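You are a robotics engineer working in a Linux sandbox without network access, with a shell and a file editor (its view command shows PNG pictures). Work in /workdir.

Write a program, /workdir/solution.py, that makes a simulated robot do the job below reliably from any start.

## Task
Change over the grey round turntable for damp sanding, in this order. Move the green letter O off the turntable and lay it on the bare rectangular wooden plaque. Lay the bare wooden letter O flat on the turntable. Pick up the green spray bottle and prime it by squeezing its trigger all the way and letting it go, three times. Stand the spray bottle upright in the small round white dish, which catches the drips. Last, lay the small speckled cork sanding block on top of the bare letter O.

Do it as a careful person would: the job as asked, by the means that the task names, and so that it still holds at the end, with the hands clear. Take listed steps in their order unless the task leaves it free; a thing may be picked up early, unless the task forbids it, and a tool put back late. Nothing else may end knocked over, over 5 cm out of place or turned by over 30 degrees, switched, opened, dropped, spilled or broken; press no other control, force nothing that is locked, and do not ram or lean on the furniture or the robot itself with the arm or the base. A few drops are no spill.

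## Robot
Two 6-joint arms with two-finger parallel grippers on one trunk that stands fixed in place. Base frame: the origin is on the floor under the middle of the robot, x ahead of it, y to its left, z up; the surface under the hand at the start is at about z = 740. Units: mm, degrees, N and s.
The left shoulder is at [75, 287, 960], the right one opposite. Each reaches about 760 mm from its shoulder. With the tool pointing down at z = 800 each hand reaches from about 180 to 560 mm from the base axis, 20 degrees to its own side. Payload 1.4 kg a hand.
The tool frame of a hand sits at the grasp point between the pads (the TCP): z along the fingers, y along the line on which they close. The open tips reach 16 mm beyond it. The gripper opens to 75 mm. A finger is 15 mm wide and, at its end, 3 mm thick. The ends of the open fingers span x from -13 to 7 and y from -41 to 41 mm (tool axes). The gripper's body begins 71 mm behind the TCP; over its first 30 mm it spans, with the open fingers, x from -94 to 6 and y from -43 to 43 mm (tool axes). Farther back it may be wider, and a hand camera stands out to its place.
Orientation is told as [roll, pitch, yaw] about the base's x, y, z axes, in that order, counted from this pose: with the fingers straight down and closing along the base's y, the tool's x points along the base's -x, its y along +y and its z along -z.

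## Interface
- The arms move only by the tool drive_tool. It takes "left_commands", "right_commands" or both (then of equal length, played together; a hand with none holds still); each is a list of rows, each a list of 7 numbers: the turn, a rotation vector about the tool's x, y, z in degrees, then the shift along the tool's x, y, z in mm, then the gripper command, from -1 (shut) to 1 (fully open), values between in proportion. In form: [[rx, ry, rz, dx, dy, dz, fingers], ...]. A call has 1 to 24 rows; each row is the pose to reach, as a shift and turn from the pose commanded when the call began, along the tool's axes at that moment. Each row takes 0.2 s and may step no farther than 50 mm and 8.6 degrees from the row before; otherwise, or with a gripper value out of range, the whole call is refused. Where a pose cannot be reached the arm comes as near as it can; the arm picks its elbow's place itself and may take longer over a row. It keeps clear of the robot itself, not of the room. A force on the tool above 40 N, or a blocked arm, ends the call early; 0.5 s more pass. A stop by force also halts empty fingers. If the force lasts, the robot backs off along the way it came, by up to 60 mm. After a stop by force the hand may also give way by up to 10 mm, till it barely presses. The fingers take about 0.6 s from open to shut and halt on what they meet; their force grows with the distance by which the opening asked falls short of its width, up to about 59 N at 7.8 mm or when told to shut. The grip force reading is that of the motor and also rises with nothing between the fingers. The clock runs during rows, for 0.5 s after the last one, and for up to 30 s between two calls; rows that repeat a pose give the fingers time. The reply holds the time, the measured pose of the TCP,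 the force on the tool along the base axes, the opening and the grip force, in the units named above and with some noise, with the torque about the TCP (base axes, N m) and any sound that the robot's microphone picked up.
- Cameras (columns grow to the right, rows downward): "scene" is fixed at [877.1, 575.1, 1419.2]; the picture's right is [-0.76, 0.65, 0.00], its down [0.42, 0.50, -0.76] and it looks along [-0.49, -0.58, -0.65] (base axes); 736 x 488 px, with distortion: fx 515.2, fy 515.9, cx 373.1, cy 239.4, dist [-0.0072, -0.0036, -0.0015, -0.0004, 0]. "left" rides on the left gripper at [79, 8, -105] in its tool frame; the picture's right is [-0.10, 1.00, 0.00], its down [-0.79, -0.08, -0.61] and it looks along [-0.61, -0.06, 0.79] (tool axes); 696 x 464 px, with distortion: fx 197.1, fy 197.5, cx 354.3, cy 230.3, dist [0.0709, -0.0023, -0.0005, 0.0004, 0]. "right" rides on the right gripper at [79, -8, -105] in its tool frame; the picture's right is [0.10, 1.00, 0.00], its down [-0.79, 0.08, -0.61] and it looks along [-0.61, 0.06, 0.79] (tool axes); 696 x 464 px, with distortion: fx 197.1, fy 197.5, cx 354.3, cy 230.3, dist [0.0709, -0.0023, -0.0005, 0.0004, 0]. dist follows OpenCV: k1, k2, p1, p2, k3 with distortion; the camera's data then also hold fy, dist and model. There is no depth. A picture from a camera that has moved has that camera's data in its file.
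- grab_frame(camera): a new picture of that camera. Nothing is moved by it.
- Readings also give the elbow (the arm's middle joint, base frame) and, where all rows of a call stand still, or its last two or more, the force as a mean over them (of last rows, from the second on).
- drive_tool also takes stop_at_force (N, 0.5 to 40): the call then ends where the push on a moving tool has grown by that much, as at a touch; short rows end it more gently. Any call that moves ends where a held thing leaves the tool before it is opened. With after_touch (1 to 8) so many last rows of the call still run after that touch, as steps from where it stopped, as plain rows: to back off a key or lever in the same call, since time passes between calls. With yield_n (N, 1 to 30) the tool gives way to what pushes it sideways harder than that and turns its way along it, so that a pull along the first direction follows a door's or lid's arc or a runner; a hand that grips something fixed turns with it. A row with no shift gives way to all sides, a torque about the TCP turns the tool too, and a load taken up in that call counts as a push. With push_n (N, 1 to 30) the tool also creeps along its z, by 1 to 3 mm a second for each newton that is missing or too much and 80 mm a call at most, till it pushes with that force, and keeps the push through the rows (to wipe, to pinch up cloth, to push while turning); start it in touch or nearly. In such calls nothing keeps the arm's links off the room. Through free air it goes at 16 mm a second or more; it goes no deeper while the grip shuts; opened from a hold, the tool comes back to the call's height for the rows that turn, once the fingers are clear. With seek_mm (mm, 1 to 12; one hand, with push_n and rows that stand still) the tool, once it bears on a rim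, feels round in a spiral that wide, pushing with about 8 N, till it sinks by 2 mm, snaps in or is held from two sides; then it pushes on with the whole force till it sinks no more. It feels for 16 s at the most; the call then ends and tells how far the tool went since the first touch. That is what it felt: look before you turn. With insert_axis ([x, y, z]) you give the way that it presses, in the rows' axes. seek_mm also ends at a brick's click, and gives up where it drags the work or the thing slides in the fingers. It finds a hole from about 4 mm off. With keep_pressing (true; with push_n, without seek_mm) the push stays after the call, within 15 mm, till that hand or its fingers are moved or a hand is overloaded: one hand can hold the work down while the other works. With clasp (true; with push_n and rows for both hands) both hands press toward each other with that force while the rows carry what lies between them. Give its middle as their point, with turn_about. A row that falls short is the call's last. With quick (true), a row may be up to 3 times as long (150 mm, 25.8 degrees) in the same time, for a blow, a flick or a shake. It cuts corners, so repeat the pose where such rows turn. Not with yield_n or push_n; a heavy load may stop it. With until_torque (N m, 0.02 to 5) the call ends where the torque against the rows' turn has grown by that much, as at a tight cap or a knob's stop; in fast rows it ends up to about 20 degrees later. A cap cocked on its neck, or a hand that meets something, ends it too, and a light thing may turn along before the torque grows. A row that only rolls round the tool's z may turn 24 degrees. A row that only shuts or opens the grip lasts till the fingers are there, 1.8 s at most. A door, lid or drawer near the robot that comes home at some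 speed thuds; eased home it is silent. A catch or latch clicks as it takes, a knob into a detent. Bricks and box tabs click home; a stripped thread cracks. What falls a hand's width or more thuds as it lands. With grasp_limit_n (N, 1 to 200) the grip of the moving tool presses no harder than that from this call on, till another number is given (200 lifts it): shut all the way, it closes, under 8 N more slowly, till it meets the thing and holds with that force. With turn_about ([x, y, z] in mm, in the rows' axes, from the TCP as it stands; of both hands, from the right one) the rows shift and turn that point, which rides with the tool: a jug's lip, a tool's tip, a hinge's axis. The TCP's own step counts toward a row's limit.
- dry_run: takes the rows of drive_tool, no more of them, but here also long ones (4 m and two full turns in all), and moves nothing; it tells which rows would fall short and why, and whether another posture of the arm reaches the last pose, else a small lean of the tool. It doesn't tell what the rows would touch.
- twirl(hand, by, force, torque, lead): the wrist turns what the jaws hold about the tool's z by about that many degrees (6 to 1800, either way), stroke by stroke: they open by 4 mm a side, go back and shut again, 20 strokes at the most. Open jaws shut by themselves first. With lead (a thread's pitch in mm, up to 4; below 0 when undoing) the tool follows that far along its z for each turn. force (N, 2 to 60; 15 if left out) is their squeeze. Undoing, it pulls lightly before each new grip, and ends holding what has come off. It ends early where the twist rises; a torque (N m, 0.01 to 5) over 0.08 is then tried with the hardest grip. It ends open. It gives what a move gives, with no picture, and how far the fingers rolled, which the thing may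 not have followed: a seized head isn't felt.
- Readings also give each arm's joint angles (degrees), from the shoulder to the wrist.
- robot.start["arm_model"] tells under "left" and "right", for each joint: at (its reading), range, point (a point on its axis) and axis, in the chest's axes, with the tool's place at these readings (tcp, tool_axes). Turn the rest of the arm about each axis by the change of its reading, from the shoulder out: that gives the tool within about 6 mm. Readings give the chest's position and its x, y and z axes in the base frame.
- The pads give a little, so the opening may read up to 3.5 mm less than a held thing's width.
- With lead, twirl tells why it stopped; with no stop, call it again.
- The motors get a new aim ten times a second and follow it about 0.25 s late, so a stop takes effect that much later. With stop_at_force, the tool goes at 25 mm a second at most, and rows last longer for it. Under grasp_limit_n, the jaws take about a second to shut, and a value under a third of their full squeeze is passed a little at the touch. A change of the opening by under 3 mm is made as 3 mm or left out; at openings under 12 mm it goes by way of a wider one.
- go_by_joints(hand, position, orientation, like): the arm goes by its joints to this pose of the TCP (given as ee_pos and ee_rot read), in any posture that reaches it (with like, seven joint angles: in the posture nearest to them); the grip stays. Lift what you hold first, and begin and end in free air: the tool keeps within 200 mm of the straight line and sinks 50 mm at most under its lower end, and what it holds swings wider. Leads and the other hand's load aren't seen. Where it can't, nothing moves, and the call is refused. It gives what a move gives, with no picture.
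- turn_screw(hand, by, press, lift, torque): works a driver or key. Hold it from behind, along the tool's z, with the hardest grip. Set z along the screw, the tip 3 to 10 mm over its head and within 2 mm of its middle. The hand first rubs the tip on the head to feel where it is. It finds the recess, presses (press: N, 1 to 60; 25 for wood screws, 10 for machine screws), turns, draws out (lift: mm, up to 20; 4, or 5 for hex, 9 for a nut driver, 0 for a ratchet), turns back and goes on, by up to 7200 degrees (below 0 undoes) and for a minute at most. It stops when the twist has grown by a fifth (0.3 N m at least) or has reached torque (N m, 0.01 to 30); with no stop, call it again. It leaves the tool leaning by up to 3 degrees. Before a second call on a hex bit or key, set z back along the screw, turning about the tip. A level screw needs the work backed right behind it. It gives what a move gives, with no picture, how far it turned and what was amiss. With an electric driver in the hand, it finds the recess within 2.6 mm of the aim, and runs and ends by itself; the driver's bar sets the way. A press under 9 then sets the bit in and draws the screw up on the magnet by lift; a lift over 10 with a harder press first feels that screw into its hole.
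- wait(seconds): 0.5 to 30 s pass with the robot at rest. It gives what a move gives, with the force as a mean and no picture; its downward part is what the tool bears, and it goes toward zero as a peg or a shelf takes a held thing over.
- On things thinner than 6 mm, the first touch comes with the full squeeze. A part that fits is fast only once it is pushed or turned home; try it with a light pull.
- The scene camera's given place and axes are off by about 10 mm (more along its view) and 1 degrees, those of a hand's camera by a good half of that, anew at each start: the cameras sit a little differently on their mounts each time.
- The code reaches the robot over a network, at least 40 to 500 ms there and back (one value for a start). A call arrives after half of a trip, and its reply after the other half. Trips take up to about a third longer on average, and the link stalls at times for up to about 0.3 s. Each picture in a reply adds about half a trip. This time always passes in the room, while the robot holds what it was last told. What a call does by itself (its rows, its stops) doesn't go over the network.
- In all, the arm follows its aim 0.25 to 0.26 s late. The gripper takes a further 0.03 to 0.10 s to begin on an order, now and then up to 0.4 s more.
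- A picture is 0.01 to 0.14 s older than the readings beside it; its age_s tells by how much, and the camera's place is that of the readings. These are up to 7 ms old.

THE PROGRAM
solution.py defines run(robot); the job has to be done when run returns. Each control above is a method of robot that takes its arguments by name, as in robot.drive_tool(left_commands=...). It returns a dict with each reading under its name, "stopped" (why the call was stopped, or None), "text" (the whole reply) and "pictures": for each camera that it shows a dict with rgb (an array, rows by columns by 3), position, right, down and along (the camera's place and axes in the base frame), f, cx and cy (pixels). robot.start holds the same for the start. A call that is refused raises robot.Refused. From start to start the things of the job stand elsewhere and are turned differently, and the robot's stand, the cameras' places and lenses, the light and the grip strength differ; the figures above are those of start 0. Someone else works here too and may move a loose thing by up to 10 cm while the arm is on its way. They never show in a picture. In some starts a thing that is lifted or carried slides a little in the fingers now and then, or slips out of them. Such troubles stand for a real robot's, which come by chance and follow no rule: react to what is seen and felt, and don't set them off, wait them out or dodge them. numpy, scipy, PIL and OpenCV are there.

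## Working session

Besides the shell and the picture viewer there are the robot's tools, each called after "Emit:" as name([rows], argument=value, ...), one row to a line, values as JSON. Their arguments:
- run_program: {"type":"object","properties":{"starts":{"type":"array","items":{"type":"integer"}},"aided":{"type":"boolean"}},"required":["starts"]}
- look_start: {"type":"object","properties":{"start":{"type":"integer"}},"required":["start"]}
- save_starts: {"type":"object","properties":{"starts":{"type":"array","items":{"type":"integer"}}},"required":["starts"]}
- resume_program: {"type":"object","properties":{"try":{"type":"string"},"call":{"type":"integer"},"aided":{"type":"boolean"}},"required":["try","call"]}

Start 0 reads:
time_s: 0.0
left_ee_pos: [259.4, 86.2, 993.6]
left_ee_rot: [0.0, 0.3, -0.2]
left_contact_force: [0.0, 0.5, 0.7]
left_ft_torque: [-0.01, 0.02, 0.03]
left_width: 75.0
left_finger_force: 0.0
left_joint angles: [41.2, 11.6, 0.0, 88.7, 79.8, 89.8, 41.0]
left_elbow: [115.0, 252.0, 1219.0]
right_ee_pos: [250.3, -477.1, 990.8]
right_ee_rot: [-0.3, -0.1, -0.2]
right_contact_force: [0.3, -0.1, -0.4]
right_ft_torque: [-0.01, 0.0, -0.02]
right_width: 75.0
right_finger_force: 0.1
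right_joint angles: [-37.0, 4.5, 0.0, 97.5, 77.8, 90.2, -36.8]
right_elbow: [91.9, -324.1, 1223.0]
chest position: [0.2, 0.0, 960.0]
chest axes: [[1.0, 0.0002, 0.0], [-0.0002, 1.0, 0.0], [0.0, 0.0, 1.0]]
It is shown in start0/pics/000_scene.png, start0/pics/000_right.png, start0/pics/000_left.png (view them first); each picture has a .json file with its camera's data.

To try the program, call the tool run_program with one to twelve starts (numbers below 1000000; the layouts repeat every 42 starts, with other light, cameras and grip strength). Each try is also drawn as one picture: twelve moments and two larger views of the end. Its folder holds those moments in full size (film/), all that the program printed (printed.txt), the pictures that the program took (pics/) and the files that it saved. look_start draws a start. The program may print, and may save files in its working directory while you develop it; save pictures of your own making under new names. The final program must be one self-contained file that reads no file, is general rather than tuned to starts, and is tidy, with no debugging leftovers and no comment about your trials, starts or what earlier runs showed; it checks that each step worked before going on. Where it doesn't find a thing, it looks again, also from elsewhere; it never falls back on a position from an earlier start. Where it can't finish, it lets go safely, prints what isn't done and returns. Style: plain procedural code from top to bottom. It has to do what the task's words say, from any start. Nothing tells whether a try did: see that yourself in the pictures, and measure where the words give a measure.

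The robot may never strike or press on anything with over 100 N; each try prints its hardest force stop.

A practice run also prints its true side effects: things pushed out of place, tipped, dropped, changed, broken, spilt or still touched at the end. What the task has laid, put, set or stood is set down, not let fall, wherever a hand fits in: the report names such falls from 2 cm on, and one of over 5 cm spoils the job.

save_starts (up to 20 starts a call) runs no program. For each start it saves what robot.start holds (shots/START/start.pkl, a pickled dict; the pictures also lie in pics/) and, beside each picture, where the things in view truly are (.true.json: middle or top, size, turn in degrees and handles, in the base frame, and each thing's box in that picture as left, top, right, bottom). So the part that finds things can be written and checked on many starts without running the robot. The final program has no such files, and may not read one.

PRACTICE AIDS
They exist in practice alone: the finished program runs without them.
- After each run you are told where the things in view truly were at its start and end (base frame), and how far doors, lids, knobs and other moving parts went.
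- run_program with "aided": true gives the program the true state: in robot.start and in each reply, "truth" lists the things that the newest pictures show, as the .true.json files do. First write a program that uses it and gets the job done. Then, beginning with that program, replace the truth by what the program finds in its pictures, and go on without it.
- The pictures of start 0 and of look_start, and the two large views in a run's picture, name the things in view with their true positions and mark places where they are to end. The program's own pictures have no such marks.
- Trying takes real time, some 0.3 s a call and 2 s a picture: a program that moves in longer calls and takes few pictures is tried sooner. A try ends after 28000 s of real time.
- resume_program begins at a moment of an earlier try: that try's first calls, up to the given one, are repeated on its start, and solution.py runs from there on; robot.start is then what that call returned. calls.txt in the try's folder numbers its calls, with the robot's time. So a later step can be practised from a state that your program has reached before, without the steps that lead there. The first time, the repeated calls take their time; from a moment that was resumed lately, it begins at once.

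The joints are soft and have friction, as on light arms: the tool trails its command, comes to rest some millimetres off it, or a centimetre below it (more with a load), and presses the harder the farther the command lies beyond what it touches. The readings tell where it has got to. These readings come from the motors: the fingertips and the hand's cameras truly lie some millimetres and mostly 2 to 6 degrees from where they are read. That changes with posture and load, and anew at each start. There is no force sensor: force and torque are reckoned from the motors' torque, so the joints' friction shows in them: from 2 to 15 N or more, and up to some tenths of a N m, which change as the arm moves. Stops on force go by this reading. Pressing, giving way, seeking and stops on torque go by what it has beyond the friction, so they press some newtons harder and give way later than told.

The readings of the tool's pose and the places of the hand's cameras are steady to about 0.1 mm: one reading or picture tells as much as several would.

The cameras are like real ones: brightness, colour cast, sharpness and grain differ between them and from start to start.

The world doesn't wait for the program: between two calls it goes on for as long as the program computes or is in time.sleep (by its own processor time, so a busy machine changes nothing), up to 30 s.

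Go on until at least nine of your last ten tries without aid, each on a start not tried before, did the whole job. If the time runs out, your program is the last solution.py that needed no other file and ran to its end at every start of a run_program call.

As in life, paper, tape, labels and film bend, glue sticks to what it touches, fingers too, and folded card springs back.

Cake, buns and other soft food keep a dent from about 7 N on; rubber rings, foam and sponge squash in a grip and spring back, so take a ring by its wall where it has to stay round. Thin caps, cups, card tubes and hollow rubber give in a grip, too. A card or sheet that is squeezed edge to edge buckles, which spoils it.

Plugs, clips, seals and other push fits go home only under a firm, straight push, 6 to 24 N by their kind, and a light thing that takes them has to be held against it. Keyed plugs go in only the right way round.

```bash
cd /workdir && ls -laR . | head -50 && cat start0/pics/*.json; nproc; python3 -c "import cv2, numpy, scipy; print(cv2.__version__, numpy.__version__, scipy.__version__)"; pip list 2>/dev/null
```

```text
.:
total 16
drwxr-xr-x  4 agent agent 4096 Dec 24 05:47 .
drwxr-xr-x 22 root  root  4096 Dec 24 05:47 ..
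drwxr-xr-x  2 agent agent 4096 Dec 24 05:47 pics
drwxr-xr-x  3 agent agent 4096 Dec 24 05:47 start0

./pics:
total 8
drwxr-xr-x 2 agent agent 4096 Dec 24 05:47 .
drwxr-xr-x 4 agent agent 4096 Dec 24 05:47 ..

./start0:
total 12
drwxr-xr-x 3 agent agent 4096 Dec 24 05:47 .
drwxr-xr-x 4 agent agent 4096 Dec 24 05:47 ..
drwxr-xr-x 2 agent agent 4096 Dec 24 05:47 pics

./start0/pics:
total 1504
drwxr-xr-x 2 agent agent   4096 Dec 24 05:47 .
drwxr-xr-x 3 agent agent   4096 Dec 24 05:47 ..
-rw-r--r-- 1 agent agent    274 Jan  1  1970 000_left.json
-rw-r--r-- 1 agent agent 458446 Jan  1  1970 000_left.png
-rw-r--r-- 1 agent agent    276 Jan  1  1970 000_right.json
-rw-r--r-- 1 agent agent 452148 Jan  1  1970 000_right.png
-rw-r--r-- 1 agent agent    277 Jan  1  1970 000_scene.json
-rw-r--r-- 1 agent agent 605414 Jan  1  1970 000_scene.png
{"position": [180.3, 93.3, 1099.1], "right": [0.102, 0.9948, -0.0001], "down": [0.7901, -0.0809, 0.6076], "along": [0.6045, -0.062, -0.7942], "f": 197.1, "cx": 354.3, "cy": 230.3, "fy": 197.5, "dist": [0.0709, -0.0023, -0.0005, 0.0004, 0], "model": "radial", "age_s": 0.024}{"position": [171.1, -484.2, 1095.9], "right": [-0.0938, 0.9956, -0.0056], "down": [0.7867, 0.0775, 0.6124], "along": [0.6101, 0.053, -0.7905], "f": 197.1, "cx": 354.3, "cy": 230.3, "fy": 197.5, "dist": [0.0709, -0.0023, -0.0005, 0.0004, 0], "model": "radial", "age_s": 0.023}{"position": [877.1, 575.1, 1419.2], "right": [-0.7639, 0.6454, 0.0], "down": [0.4218, 0.4993, -0.7568], "along": [-0.4884, -0.5781, -0.6536], "f": 515.2, "cx": 373.1, "cy": 239.4, "fy": 515.9, "dist": [-0.0072, -0.0036, -0.0015, -0.0004, 0], "model": "radial", "age_s": 0.038}2
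4.12.0 2.3.5 1.16.1
```

View /workdir/start0/pics/000_scene.png

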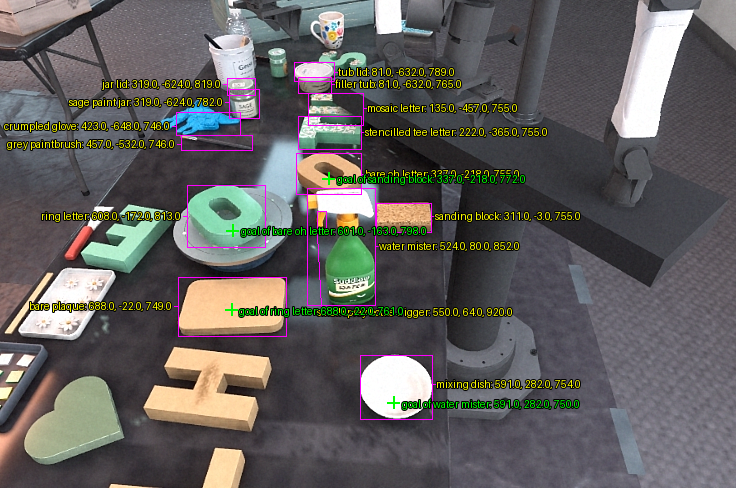

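View /workdir/start0/pics/000_right.png

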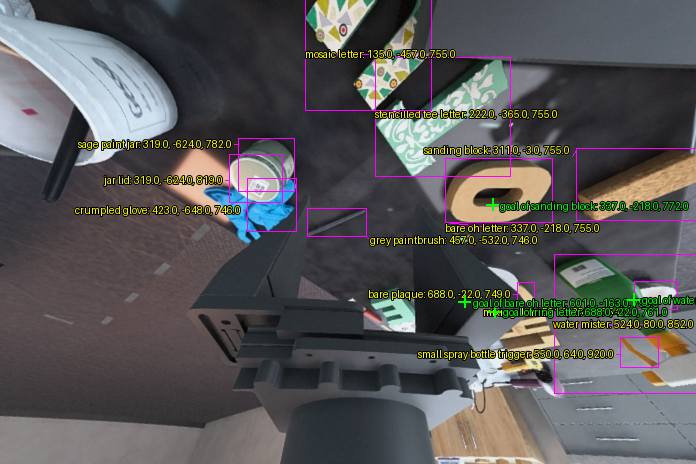

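View /workdir/start0/pics/000_left.png

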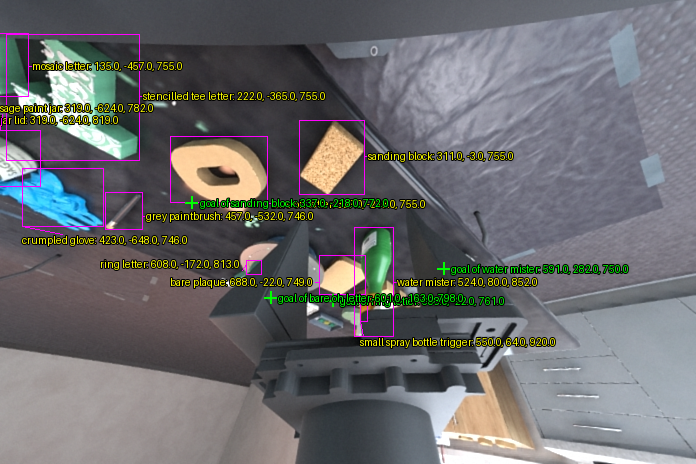

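Emit:
save_starts(starts=[0,1,2,3,4,5,6,7,8,9,10,11,12,13,14,15,16,17,18,19])

```text
shots/0: start.pkl, pics/000_scene.true.json, pics/000_right.true.json, pics/000_left.true.json
shots/1: start.pkl, pics/000_scene.true.json, pics/000_right.true.json, pics/000_left.true.json
shots/2: start.pkl, pics/000_scene.true.json, pics/000_right.true.json, pics/000_left.true.json
shots/3: start.pkl, pics/000_scene.true.json, pics/000_right.true.json, pics/000_left.true.json
shots/4: start.pkl, pics/000_scene.true.json, pics/000_right.true.json, pics/000_left.true.json
shots/5: start.pkl, pics/000_scene.true.json, pics/000_right.true.json, pics/000_left.true.json
shots/6: start.pkl, pics/000_scene.true.json, pics/000_right.true.json, pics/000_left.true.json
shots/7: start.pkl, pics/000_scene.true.json, pics/000_right.true.json, pics/000_left.true.json
shots/8: start.pkl, pics/000_scene.true.json, pics/000_right.true.json, pics/000_left.true.json
shots/9: start.pkl, pics/000_scene.true.json, pics/000_right.true.json, pics/000_left.true.json
shots/10: start.pkl, pics/000_scene.true.json, pics/000_right.true.json, pics/000_left.true.json
shots/11: start.pkl, pics/000_scene.true.json, pics/000_right.true.json, pics/000_left.true.json
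shots/12: start.pkl, pics/000_scene.true.json, pics/000_right.true.json, pics/000_left.true.json
shots/13: start.pkl, pics/000_scene.true.json, pics/000_right.true.json, pics/000_left.true.json
shots/14: start.pkl, pics/000_scene.true.json, pics/000_right.true.json, pics/000_left.true.json
shots/15: start.pkl, pics/000_scene.true.json, pics/000_right.true.json, pics/000_left.true.json
shots/16: start.pkl, pics/000_scene.true.json, pics/000_right.true.json, pics/000_left.true.json
shots/17: start.pkl, pics/000_scene.true.json, pics/000_right.true.json, pics/000_left.true.json
shots/18: start.pkl, pics/000_scene.true.json, pics/000_right.true.json, pics/000_left.true.json
shots/19: start.pkl, pics/000_scene.true.json, pics/000_right.true.json, pics/000_left.true.json
```

```bash
cd /workdir; ls -R shots | head -40; cat shots/0/pics/*scene*.true.json
```

```text
shots:
0
1
10
11
12
13
14
15
16
17
18
19
2
3
4
5
6
7
8
9

shots/0:
pics
start.pkl

shots/0/pics:
000_left.json
000_left.png
000_left.true.json
000_right.json
000_right.png
000_right.true.json
000_scene.json
000_scene.png
000_scene.true.json

shots/1:
pics
start.pkl
{"time_s": 0.0, "things": [{"name": "ring letter", "centre": [608.0, -172.0, 813.0], "size": [110.0, 150.0, 31.0], "yaw": 1.0, "tilt": 0, "foot_top_z": [798.0, 829.0], "box": [187, 185, 265, 247]}, {"name": "bare plaque", "centre": [688.0, -22.0, 749.0], "size": [170.0, 110.0, 18.0], "yaw": -38.0, "tilt": 0, "foot_top_z": [740.0, 758.0], "box": [178, 277, 286, 336]}, {"name": "bare oh letter", "centre": [337.0, -218.0, 755.0], "size": [110.0, 150.0, 31.0], "yaw": 6.0, "tilt": 0, "foot_top_z": [740.0, 771.0], "box": [296, 153, 361, 194]}, {"name": "banding wheel top", "top": [601.0, -163.0, 798.0], "size": [152.0, 152.0], "yaw": -135.0}, {"name": "water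 mister", "centre": [524.0, 80.0, 852.0], "size": [99.0, 52.0, 225.0], "yaw": 149.0, "tilt": 0, "foot_top_z": [740.0, 965.0], "box": [307, 188, 375, 305]}, {"name": "small spray bottle trigger", "centre": [550.0, 64.0, 920.0], "handles": [[556.0, 60.0, 915.0]], "moves": "turns", "axis": [0.52, 0.85, 0.0], "pivot": [547.0, 66.0, 943.0], "now": -0.0, "shut_open": [0.0, 20.0], "box": [317, 211, 326, 234]}, {"name": "mixing dish", "centre": [591.0, 282.0, 754.0], "size": [104.0, 101.0, 28.0], "yaw": -137.0, "tilt": 0, "foot_top_z": [740.0, 768.0], "box": [360, 355, 432, 419]}, {"name": "sanding block", "centre": [311.0, -3.0, 755.0], "size": [110.0, 62.0, 30.0], "yaw": 140.0, "tilt": 0, "foot_top_z": [740.0, 770.0], "box": [376, 203, 431, 232]}, {"name": "jar lid", "centre": [319.0, -624.0, 819.0], "size": [68.0, 67.0, 14.0], "yaw": 160.0, "tilt": 0, "foot_top_z": [812.0, 826.0], "box": [227, 78, 255, 95]}, {"name": "stencilled tee letter", "centre": [222.0, -365.0, 755.0], "size": [106.0, 150.0, 31.0], "yaw": -135.0, "tilt": 0, "foot_top_z": [740.0, 771.0], "box": [298, 116, 361, 149]}, {"name": "mosaic letter", "centre": [135.0, -457.0, 755.0], "size": [114.0, 150.0, 31.0], "yaw": -135.0, "tilt": 0, "foot_top_z": [740.0, 771.0], "box": [308, 93, 363, 125]}, {"name": "sage paint jar", "centre": [319.0, -624.0, 782.0], "size": [72.0, 71.0, 83.0], "yaw": 160.0, "tilt": 0, "foot_top_z": [740.0, 823.0], "box": [229, 89, 259, 118]}, {"name": "tub lid", "centre": [81.0, -632.0, 789.0], "size": [115.0, 113.0, 9.0], "yaw": 171.0, "tilt": 0, "foot_top_z": [785.0, 794.0], "box": [294, 62, 334, 81]}, {"name": "grey paintbrush", "centre": [457.0, -532.0, 746.0], "size": [200.0, 12.0, 12.0], "yaw": -57.0, "tilt": 1, "foot_top_z": [738.0, 754.0], "box": [181, 135, 252, 150]}, {"name": "filler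 tub", "centre": [81.0, -632.0, 765.0], "size": [102.0, 99.0, 50.0], "yaw": 171.0, "tilt": 0, "foot_top_z": [740.0, 790.0], "box": [298, 77, 331, 93]}, {"name": "crumpled glove", "centre": [423.0, -648.0, 746.0], "corners": [[444.0, -696.0, 746.0], [481.0, -658.0, 747.0], [419.0, -596.0, 745.0], [369.0, -639.0, 741.0]], "top_z": 758.0, "box": [176, 112, 240, 135]}]}
```

Emit:
save_starts(starts=[20,21,22,23,24,25,26,27,28,29,30,31,32,33,34,35,36,37,38,39])

```text
shots/20: start.pkl, pics/000_scene.true.json, pics/000_right.true.json, pics/000_left.true.json
shots/21: start.pkl, pics/000_scene.true.json, pics/000_right.true.json, pics/000_left.true.json
shots/22: start.pkl, pics/000_scene.true.json, pics/000_right.true.json, pics/000_left.true.json
shots/23: start.pkl, pics/000_scene.true.json, pics/000_right.true.json, pics/000_left.true.json
shots/24: start.pkl, pics/000_scene.true.json, pics/000_right.true.json, pics/000_left.true.json
shots/25: start.pkl, pics/000_scene.true.json, pics/000_right.true.json, pics/000_left.true.json
shots/26: start.pkl, pics/000_scene.true.json, pics/000_right.true.json, pics/000_left.true.json
shots/27: start.pkl, pics/000_scene.true.json, pics/000_right.true.json, pics/000_left.true.json
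start 28: the simulator could not run this start; take another
shots/29: start.pkl, pics/000_scene.true.json, pics/000_right.true.json, pics/000_left.true.json
shots/30: start.pkl, pics/000_scene.true.json, pics/000_right.true.json, pics/000_left.true.json
shots/31: start.pkl, pics/000_scene.true.json, pics/000_right.true.json, pics/000_left.true.json
shots/32: start.pkl, pics/000_scene.true.json, pics/000_right.true.json, pics/000_left.true.json
shots/33: start.pkl, pics/000_scene.true.json, pics/000_right.true.json, pics/000_left.true.json
shots/34: start.pkl, pics/000_scene.true.json, pics/000_right.true.json, pics/000_left.true.json
shots/35: start.pkl, pics/000_scene.true.json, pics/000_right.true.json, pics/000_left.true.json
shots/36: start.pkl, pics/000_scene.true.json, pics/000_right.true.json, pics/000_left.true.json
shots/37: start.pkl, pics/000_scene.true.json, pics/000_right.true.json, pics/000_left.true.json
shots/38: start.pkl, pics/000_scene.true.json, pics/000_right.true.json, pics/000_left.true.json
shots/39: start.pkl, pics/000_scene.true.json, pics/000_right.true.json, pics/000_left.true.json
```

```bash
cd /workdir; python3 -c "
import pickle, json
s=pickle.load(open('shots/0/start.pkl','rb'))
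for k,v in s.items():
    if k=='pictures':
        for c,p in v.items():
            print(c,{a:(b.shape if hasattr(b,'shape') else b) for a,b in p.items()})
    else: print(k,':',v)
"
python3 -c "
import cv2, numpy as np
for b in range(0,20,6):
    ims=[cv2.imread(f'/workdir/shots/{i}/pics/000_scene.png') for i in range(b,min(b+6,20))]
    print([i.shape for i in ims])
    while len(ims)<6: ims.append(ims[0]*0)
    ims=[cv2.resize(i,(736,488)) for i in ims]
    cv2.imwrite(f'/tmp/m{b}.png',np.vstack([np.hstack(ims[0:2]),np.hstack(ims[2:4]),np.hstack(ims[4:6])]))
"
```

```text
stopped : None
text : time_s: 0.0
left_ee_pos: [259.4, 86.2, 993.6]
left_ee_rot: [0.0, 0.3, -0.2]
left_contact_force: [0.0, 0.5, 0.7]
left_ft_torque: [-0.01, 0.02, 0.03]
left_width: 75.0
left_finger_force: 0.0
left_joint angles: [41.2, 11.6, 0.0, 88.7, 79.8, 89.8, 41.0]
left_elbow: [115.0, 252.0, 1219.0]
right_ee_pos: [250.3, -477.1, 990.8]
right_ee_rot: [-0.3, -0.1, -0.2]
right_contact_force: [0.3, -0.1, -0.4]
right_ft_torque: [-0.01, 0.0, -0.02]
right_width: 75.0
right_finger_force: 0.1
right_joint angles: [-37.0, 4.5, 0.0, 97.5, 77.8, 90.2, -36.8]
right_elbow: [91.9, -324.1, 1223.0]
chest position: [0.2, 0.0, 960.0]
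chest axes: [[1.0, 0.0002, 0.0], [-0.0002, 1.0, 0.0], [0.0, 0.0, 1.0]]
time_s : 0.0
left_ee_pos : [259.4, 86.2, 993.6]
left_ee_rot : [0.0, 0.3, -0.2]
left_contact_force : [0.0, 0.5, 0.7]
left_ft_torque : [-0.01, 0.02, 0.03]
left_width : 75.0
left_finger_force : 0.0
left_joint angles : [41.2, 11.6, 0.0, 88.7, 79.8, 89.8, 41.0]
left_elbow : [115.0, 252.0, 1219.0]
right_ee_pos : [250.3, -477.1, 990.8]
right_ee_rot : [-0.3, -0.1, -0.2]
right_contact_force : [0.3, -0.1, -0.4]
right_ft_torque : [-0.01, 0.0, -0.02]
right_width : 75.0
right_finger_force : 0.1
right_joint angles : [-37.0, 4.5, 0.0, 97.5, 77.8, 90.2, -36.8]
right_elbow : [91.9, -324.1, 1223.0]
chest position : [0.2, 0.0, 960.0]
chest axes : [[1.0, 0.0002, 0.0], [-0.0002, 1.0, 0.0], [0.0, 0.0, 1.0]]
scene {'position': (3,), 'right': (3,), 'down': (3,), 'along': (3,), 'f': 515.2, 'cx': 373.1, 'cy': 239.4, 'fy': 515.9, 'dist': (5,), 'model': 'radial', 'age_s': 0.038, 'rgb': (488, 736, 3)}
right {'position': (3,), 'right': (3,), 'down': (3,), 'along': (3,), 'f': 197.1, 'cx': 354.3, 'cy': 230.3, 'fy': 197.5, 'dist': (5,), 'model': 'radial', 'age_s': 0.023, 'rgb': (464, 696, 3)}
left {'position': (3,), 'right': (3,), 'down': (3,), 'along': (3,), 'f': 197.1, 'cx': 354.3, 'cy': 230.3, 'fy': 197.5, 'dist': (5,), 'model': 'radial', 'age_s': 0.024, 'rgb': (464, 696, 3)}
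arm_model : {'left': {'at': [41.22, 11.63, 0.0, 88.75, 79.84, 89.79, 41.02], 'range': [[-148.0, 173.0], [-88.0, 118.0], [0.0, 0.0], [2.0, 175.0], [-88.0, 88.0], [2.0, 178.0], [-118.0, 118.0]], 'point': [[60.0, 300.0, -40.9], [75.0, 286.8, 0.0], [75.0, 286.8, 0.0], [115.1, 251.7, 258.6], [304.5, 85.8, 273.5], [334.0, 60.0, 199.3], [304.1, 86.0, 164.2]], 'axis': [[0.0, 0.0, -1.0], [0.6589, 0.7522, 0.0], [0.0, 0.0, 0.0], [0.6589, 0.7522, 0.0], [0.6589, 0.7522, 0.0], [0.7522, -0.6589, -0.0039], [0.0053, 0.0002, 1.0]], 'slides': [False, False, False, False, False, False, False], 'tcp': [259.4, 86.1, 33.4], 'tool_axes': [[-1.0, 0.0035, 0.0053], [0.0035, 1.0, -0.0002], [-0.0053, -0.0002, -1.0]]}, 'right': {'at': [-37.01, 4.46, 0.0, 97.51, 77.78, 90.22, -36.83], 'range': [[-148.0, 173.0], [-88.0, 118.0], [0.0, 0.0], [2.0, 175.0], [-88.0, 88.0], [2.0, 178.0], [-118.0, 118.0]], 'point': [[60.0, -300.0, -40.9], [76.0, -312.0, 0.0], [76.0, -312.0, 0.0], [92.4, -324.4, 263.2], [293.7, -476.1, 271.1], [325.5, -500.1, 197.3], [294.0, -476.6, 161.8]], 'axis': [[0.0, 0.0, 1.0], [0.602, 0.7985, 0.0], [0.0, 0.0, 0.0], [0.602, 0.7985, 0.0], [0.602, 0.7985, 0.0], [-0.7985, 0.602, -0.0045], [0.0012, -0.0058, -1.0]], 'slides': [False, False, False, False, False, False, False], 'tcp': [250.1, -477.2, 30.8], 'tool_axes': [[-1.0, 0.0031, -0.0012], [0.0031, 1.0, -0.0058], [0.0012, -0.0058, -1.0]]}}
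[(488, 736, 3), (488, 736, 3), (488, 736, 3), (488, 736, 3), (488, 736, 3), (488, 736, 3)]
[(488, 736, 3), (488, 736, 3), (488, 736, 3), (488, 736, 3), (488, 736, 3), (488, 736, 3)]
[(488, 736, 3), (488, 736, 3), (488, 736, 3), (488, 736, 3), (488, 736, 3), (488, 736, 3)]
[(488, 736, 3), (488, 736, 3)]
```

View /tmp/m0.png

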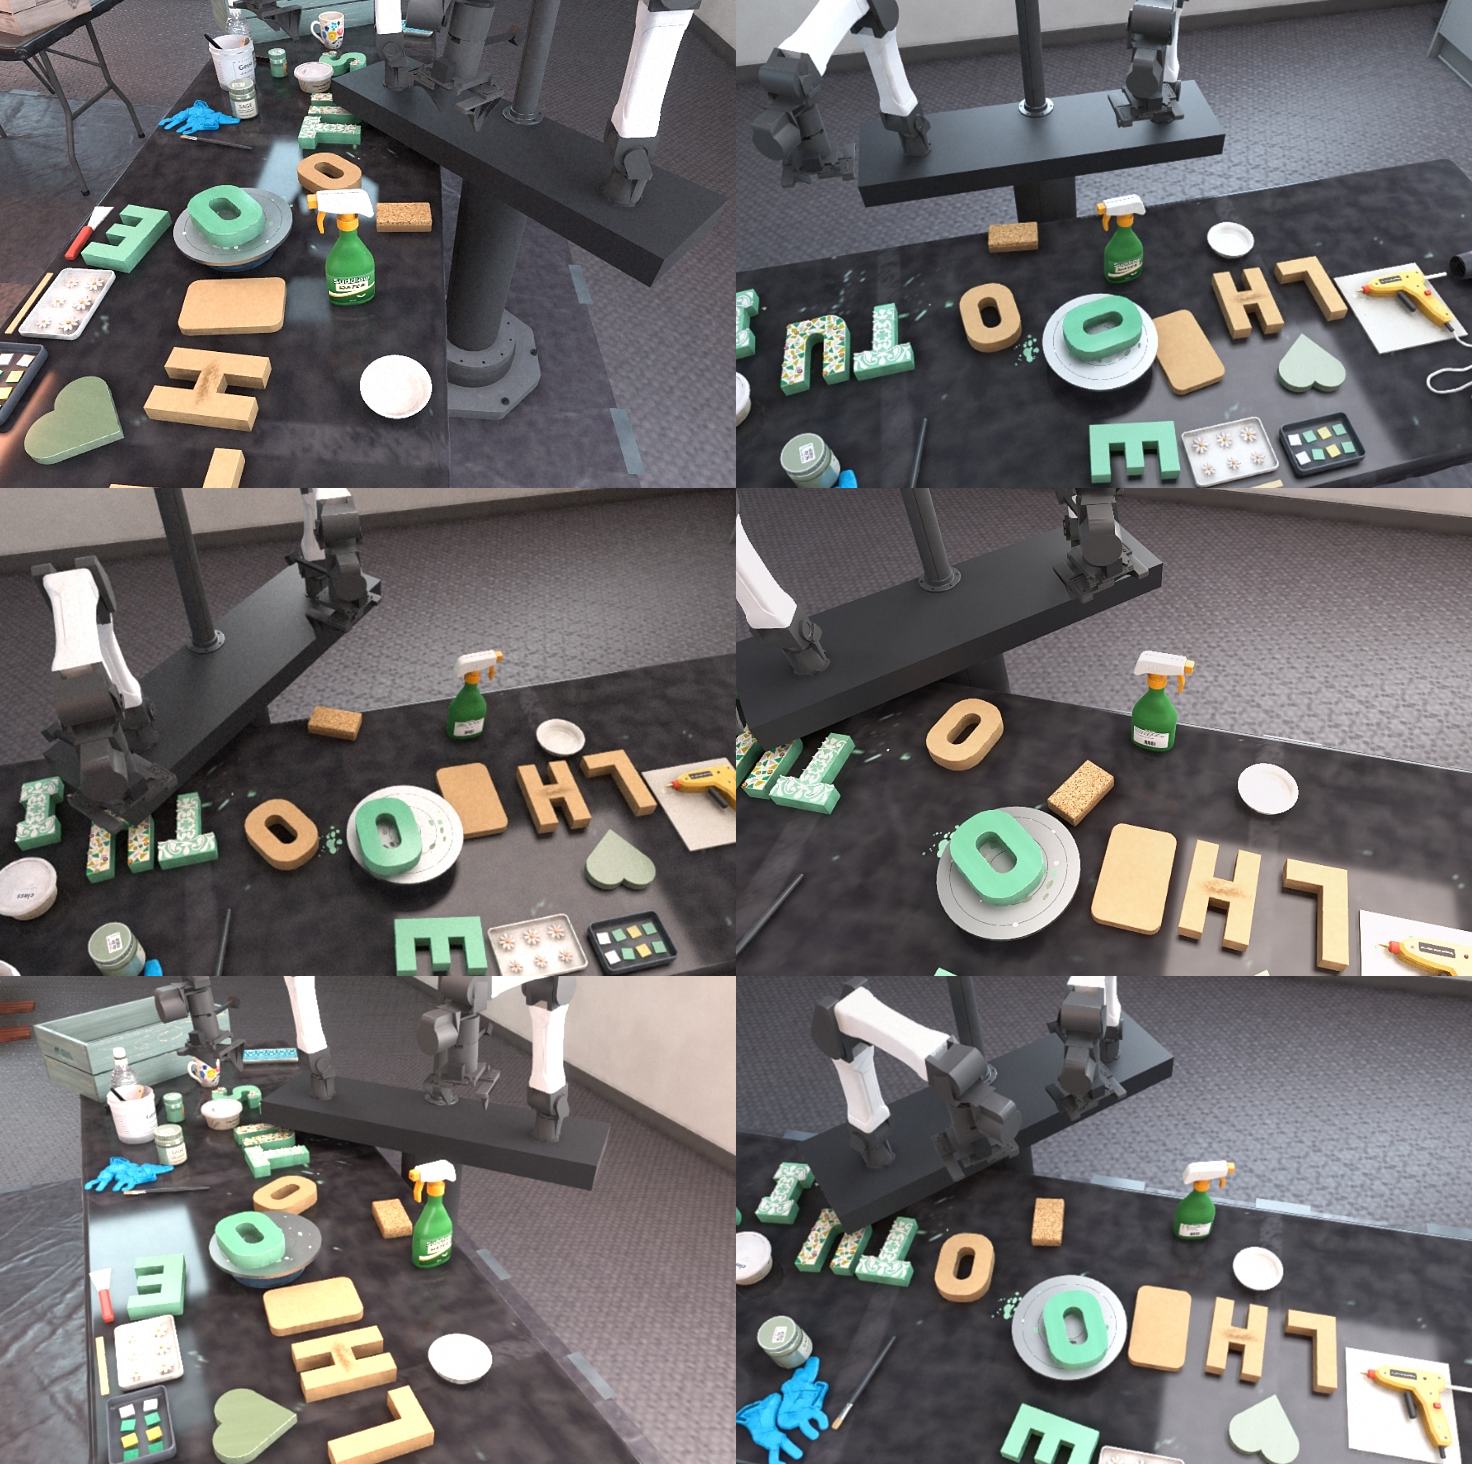

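View /tmp/m6.png

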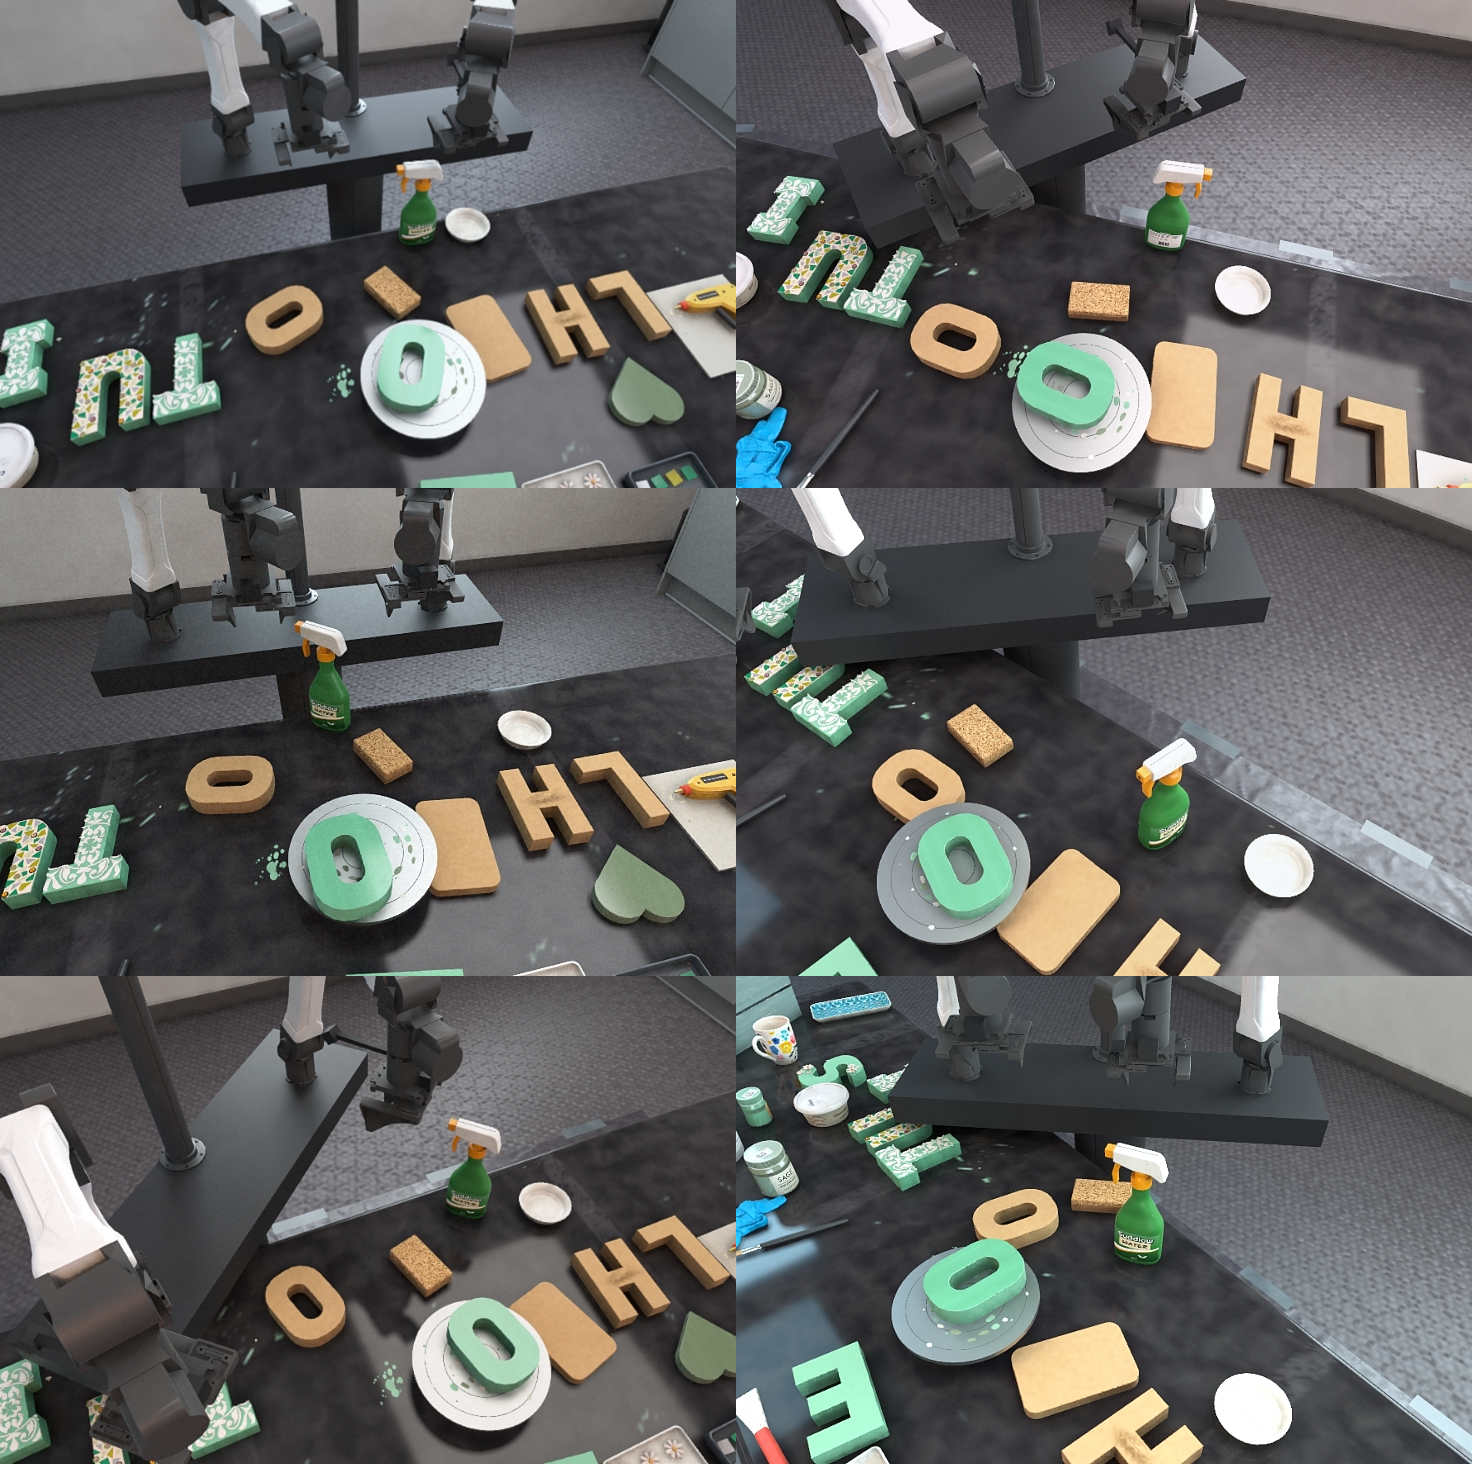

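Emit:
save_starts(starts=[40,41,42,43,70,84,85,86])

```text
shots/40: start.pkl, pics/000_scene.true.json, pics/000_right.true.json, pics/000_left.true.json
shots/41: start.pkl, pics/000_scene.true.json, pics/000_right.true.json, pics/000_left.true.json
shots/42: start.pkl, pics/000_scene.true.json, pics/000_right.true.json, pics/000_left.true.json
shots/43: start.pkl, pics/000_scene.true.json, pics/000_right.true.json, pics/000_left.true.json
start 70: the simulator could not run this start; take another
shots/84: start.pkl, pics/000_scene.true.json, pics/000_right.true.json, pics/000_left.true.json
shots/85: start.pkl, pics/000_scene.true.json, pics/000_right.true.json, pics/000_left.true.json
shots/86: start.pkl, pics/000_scene.true.json, pics/000_right.true.json, pics/000_left.true.json
```

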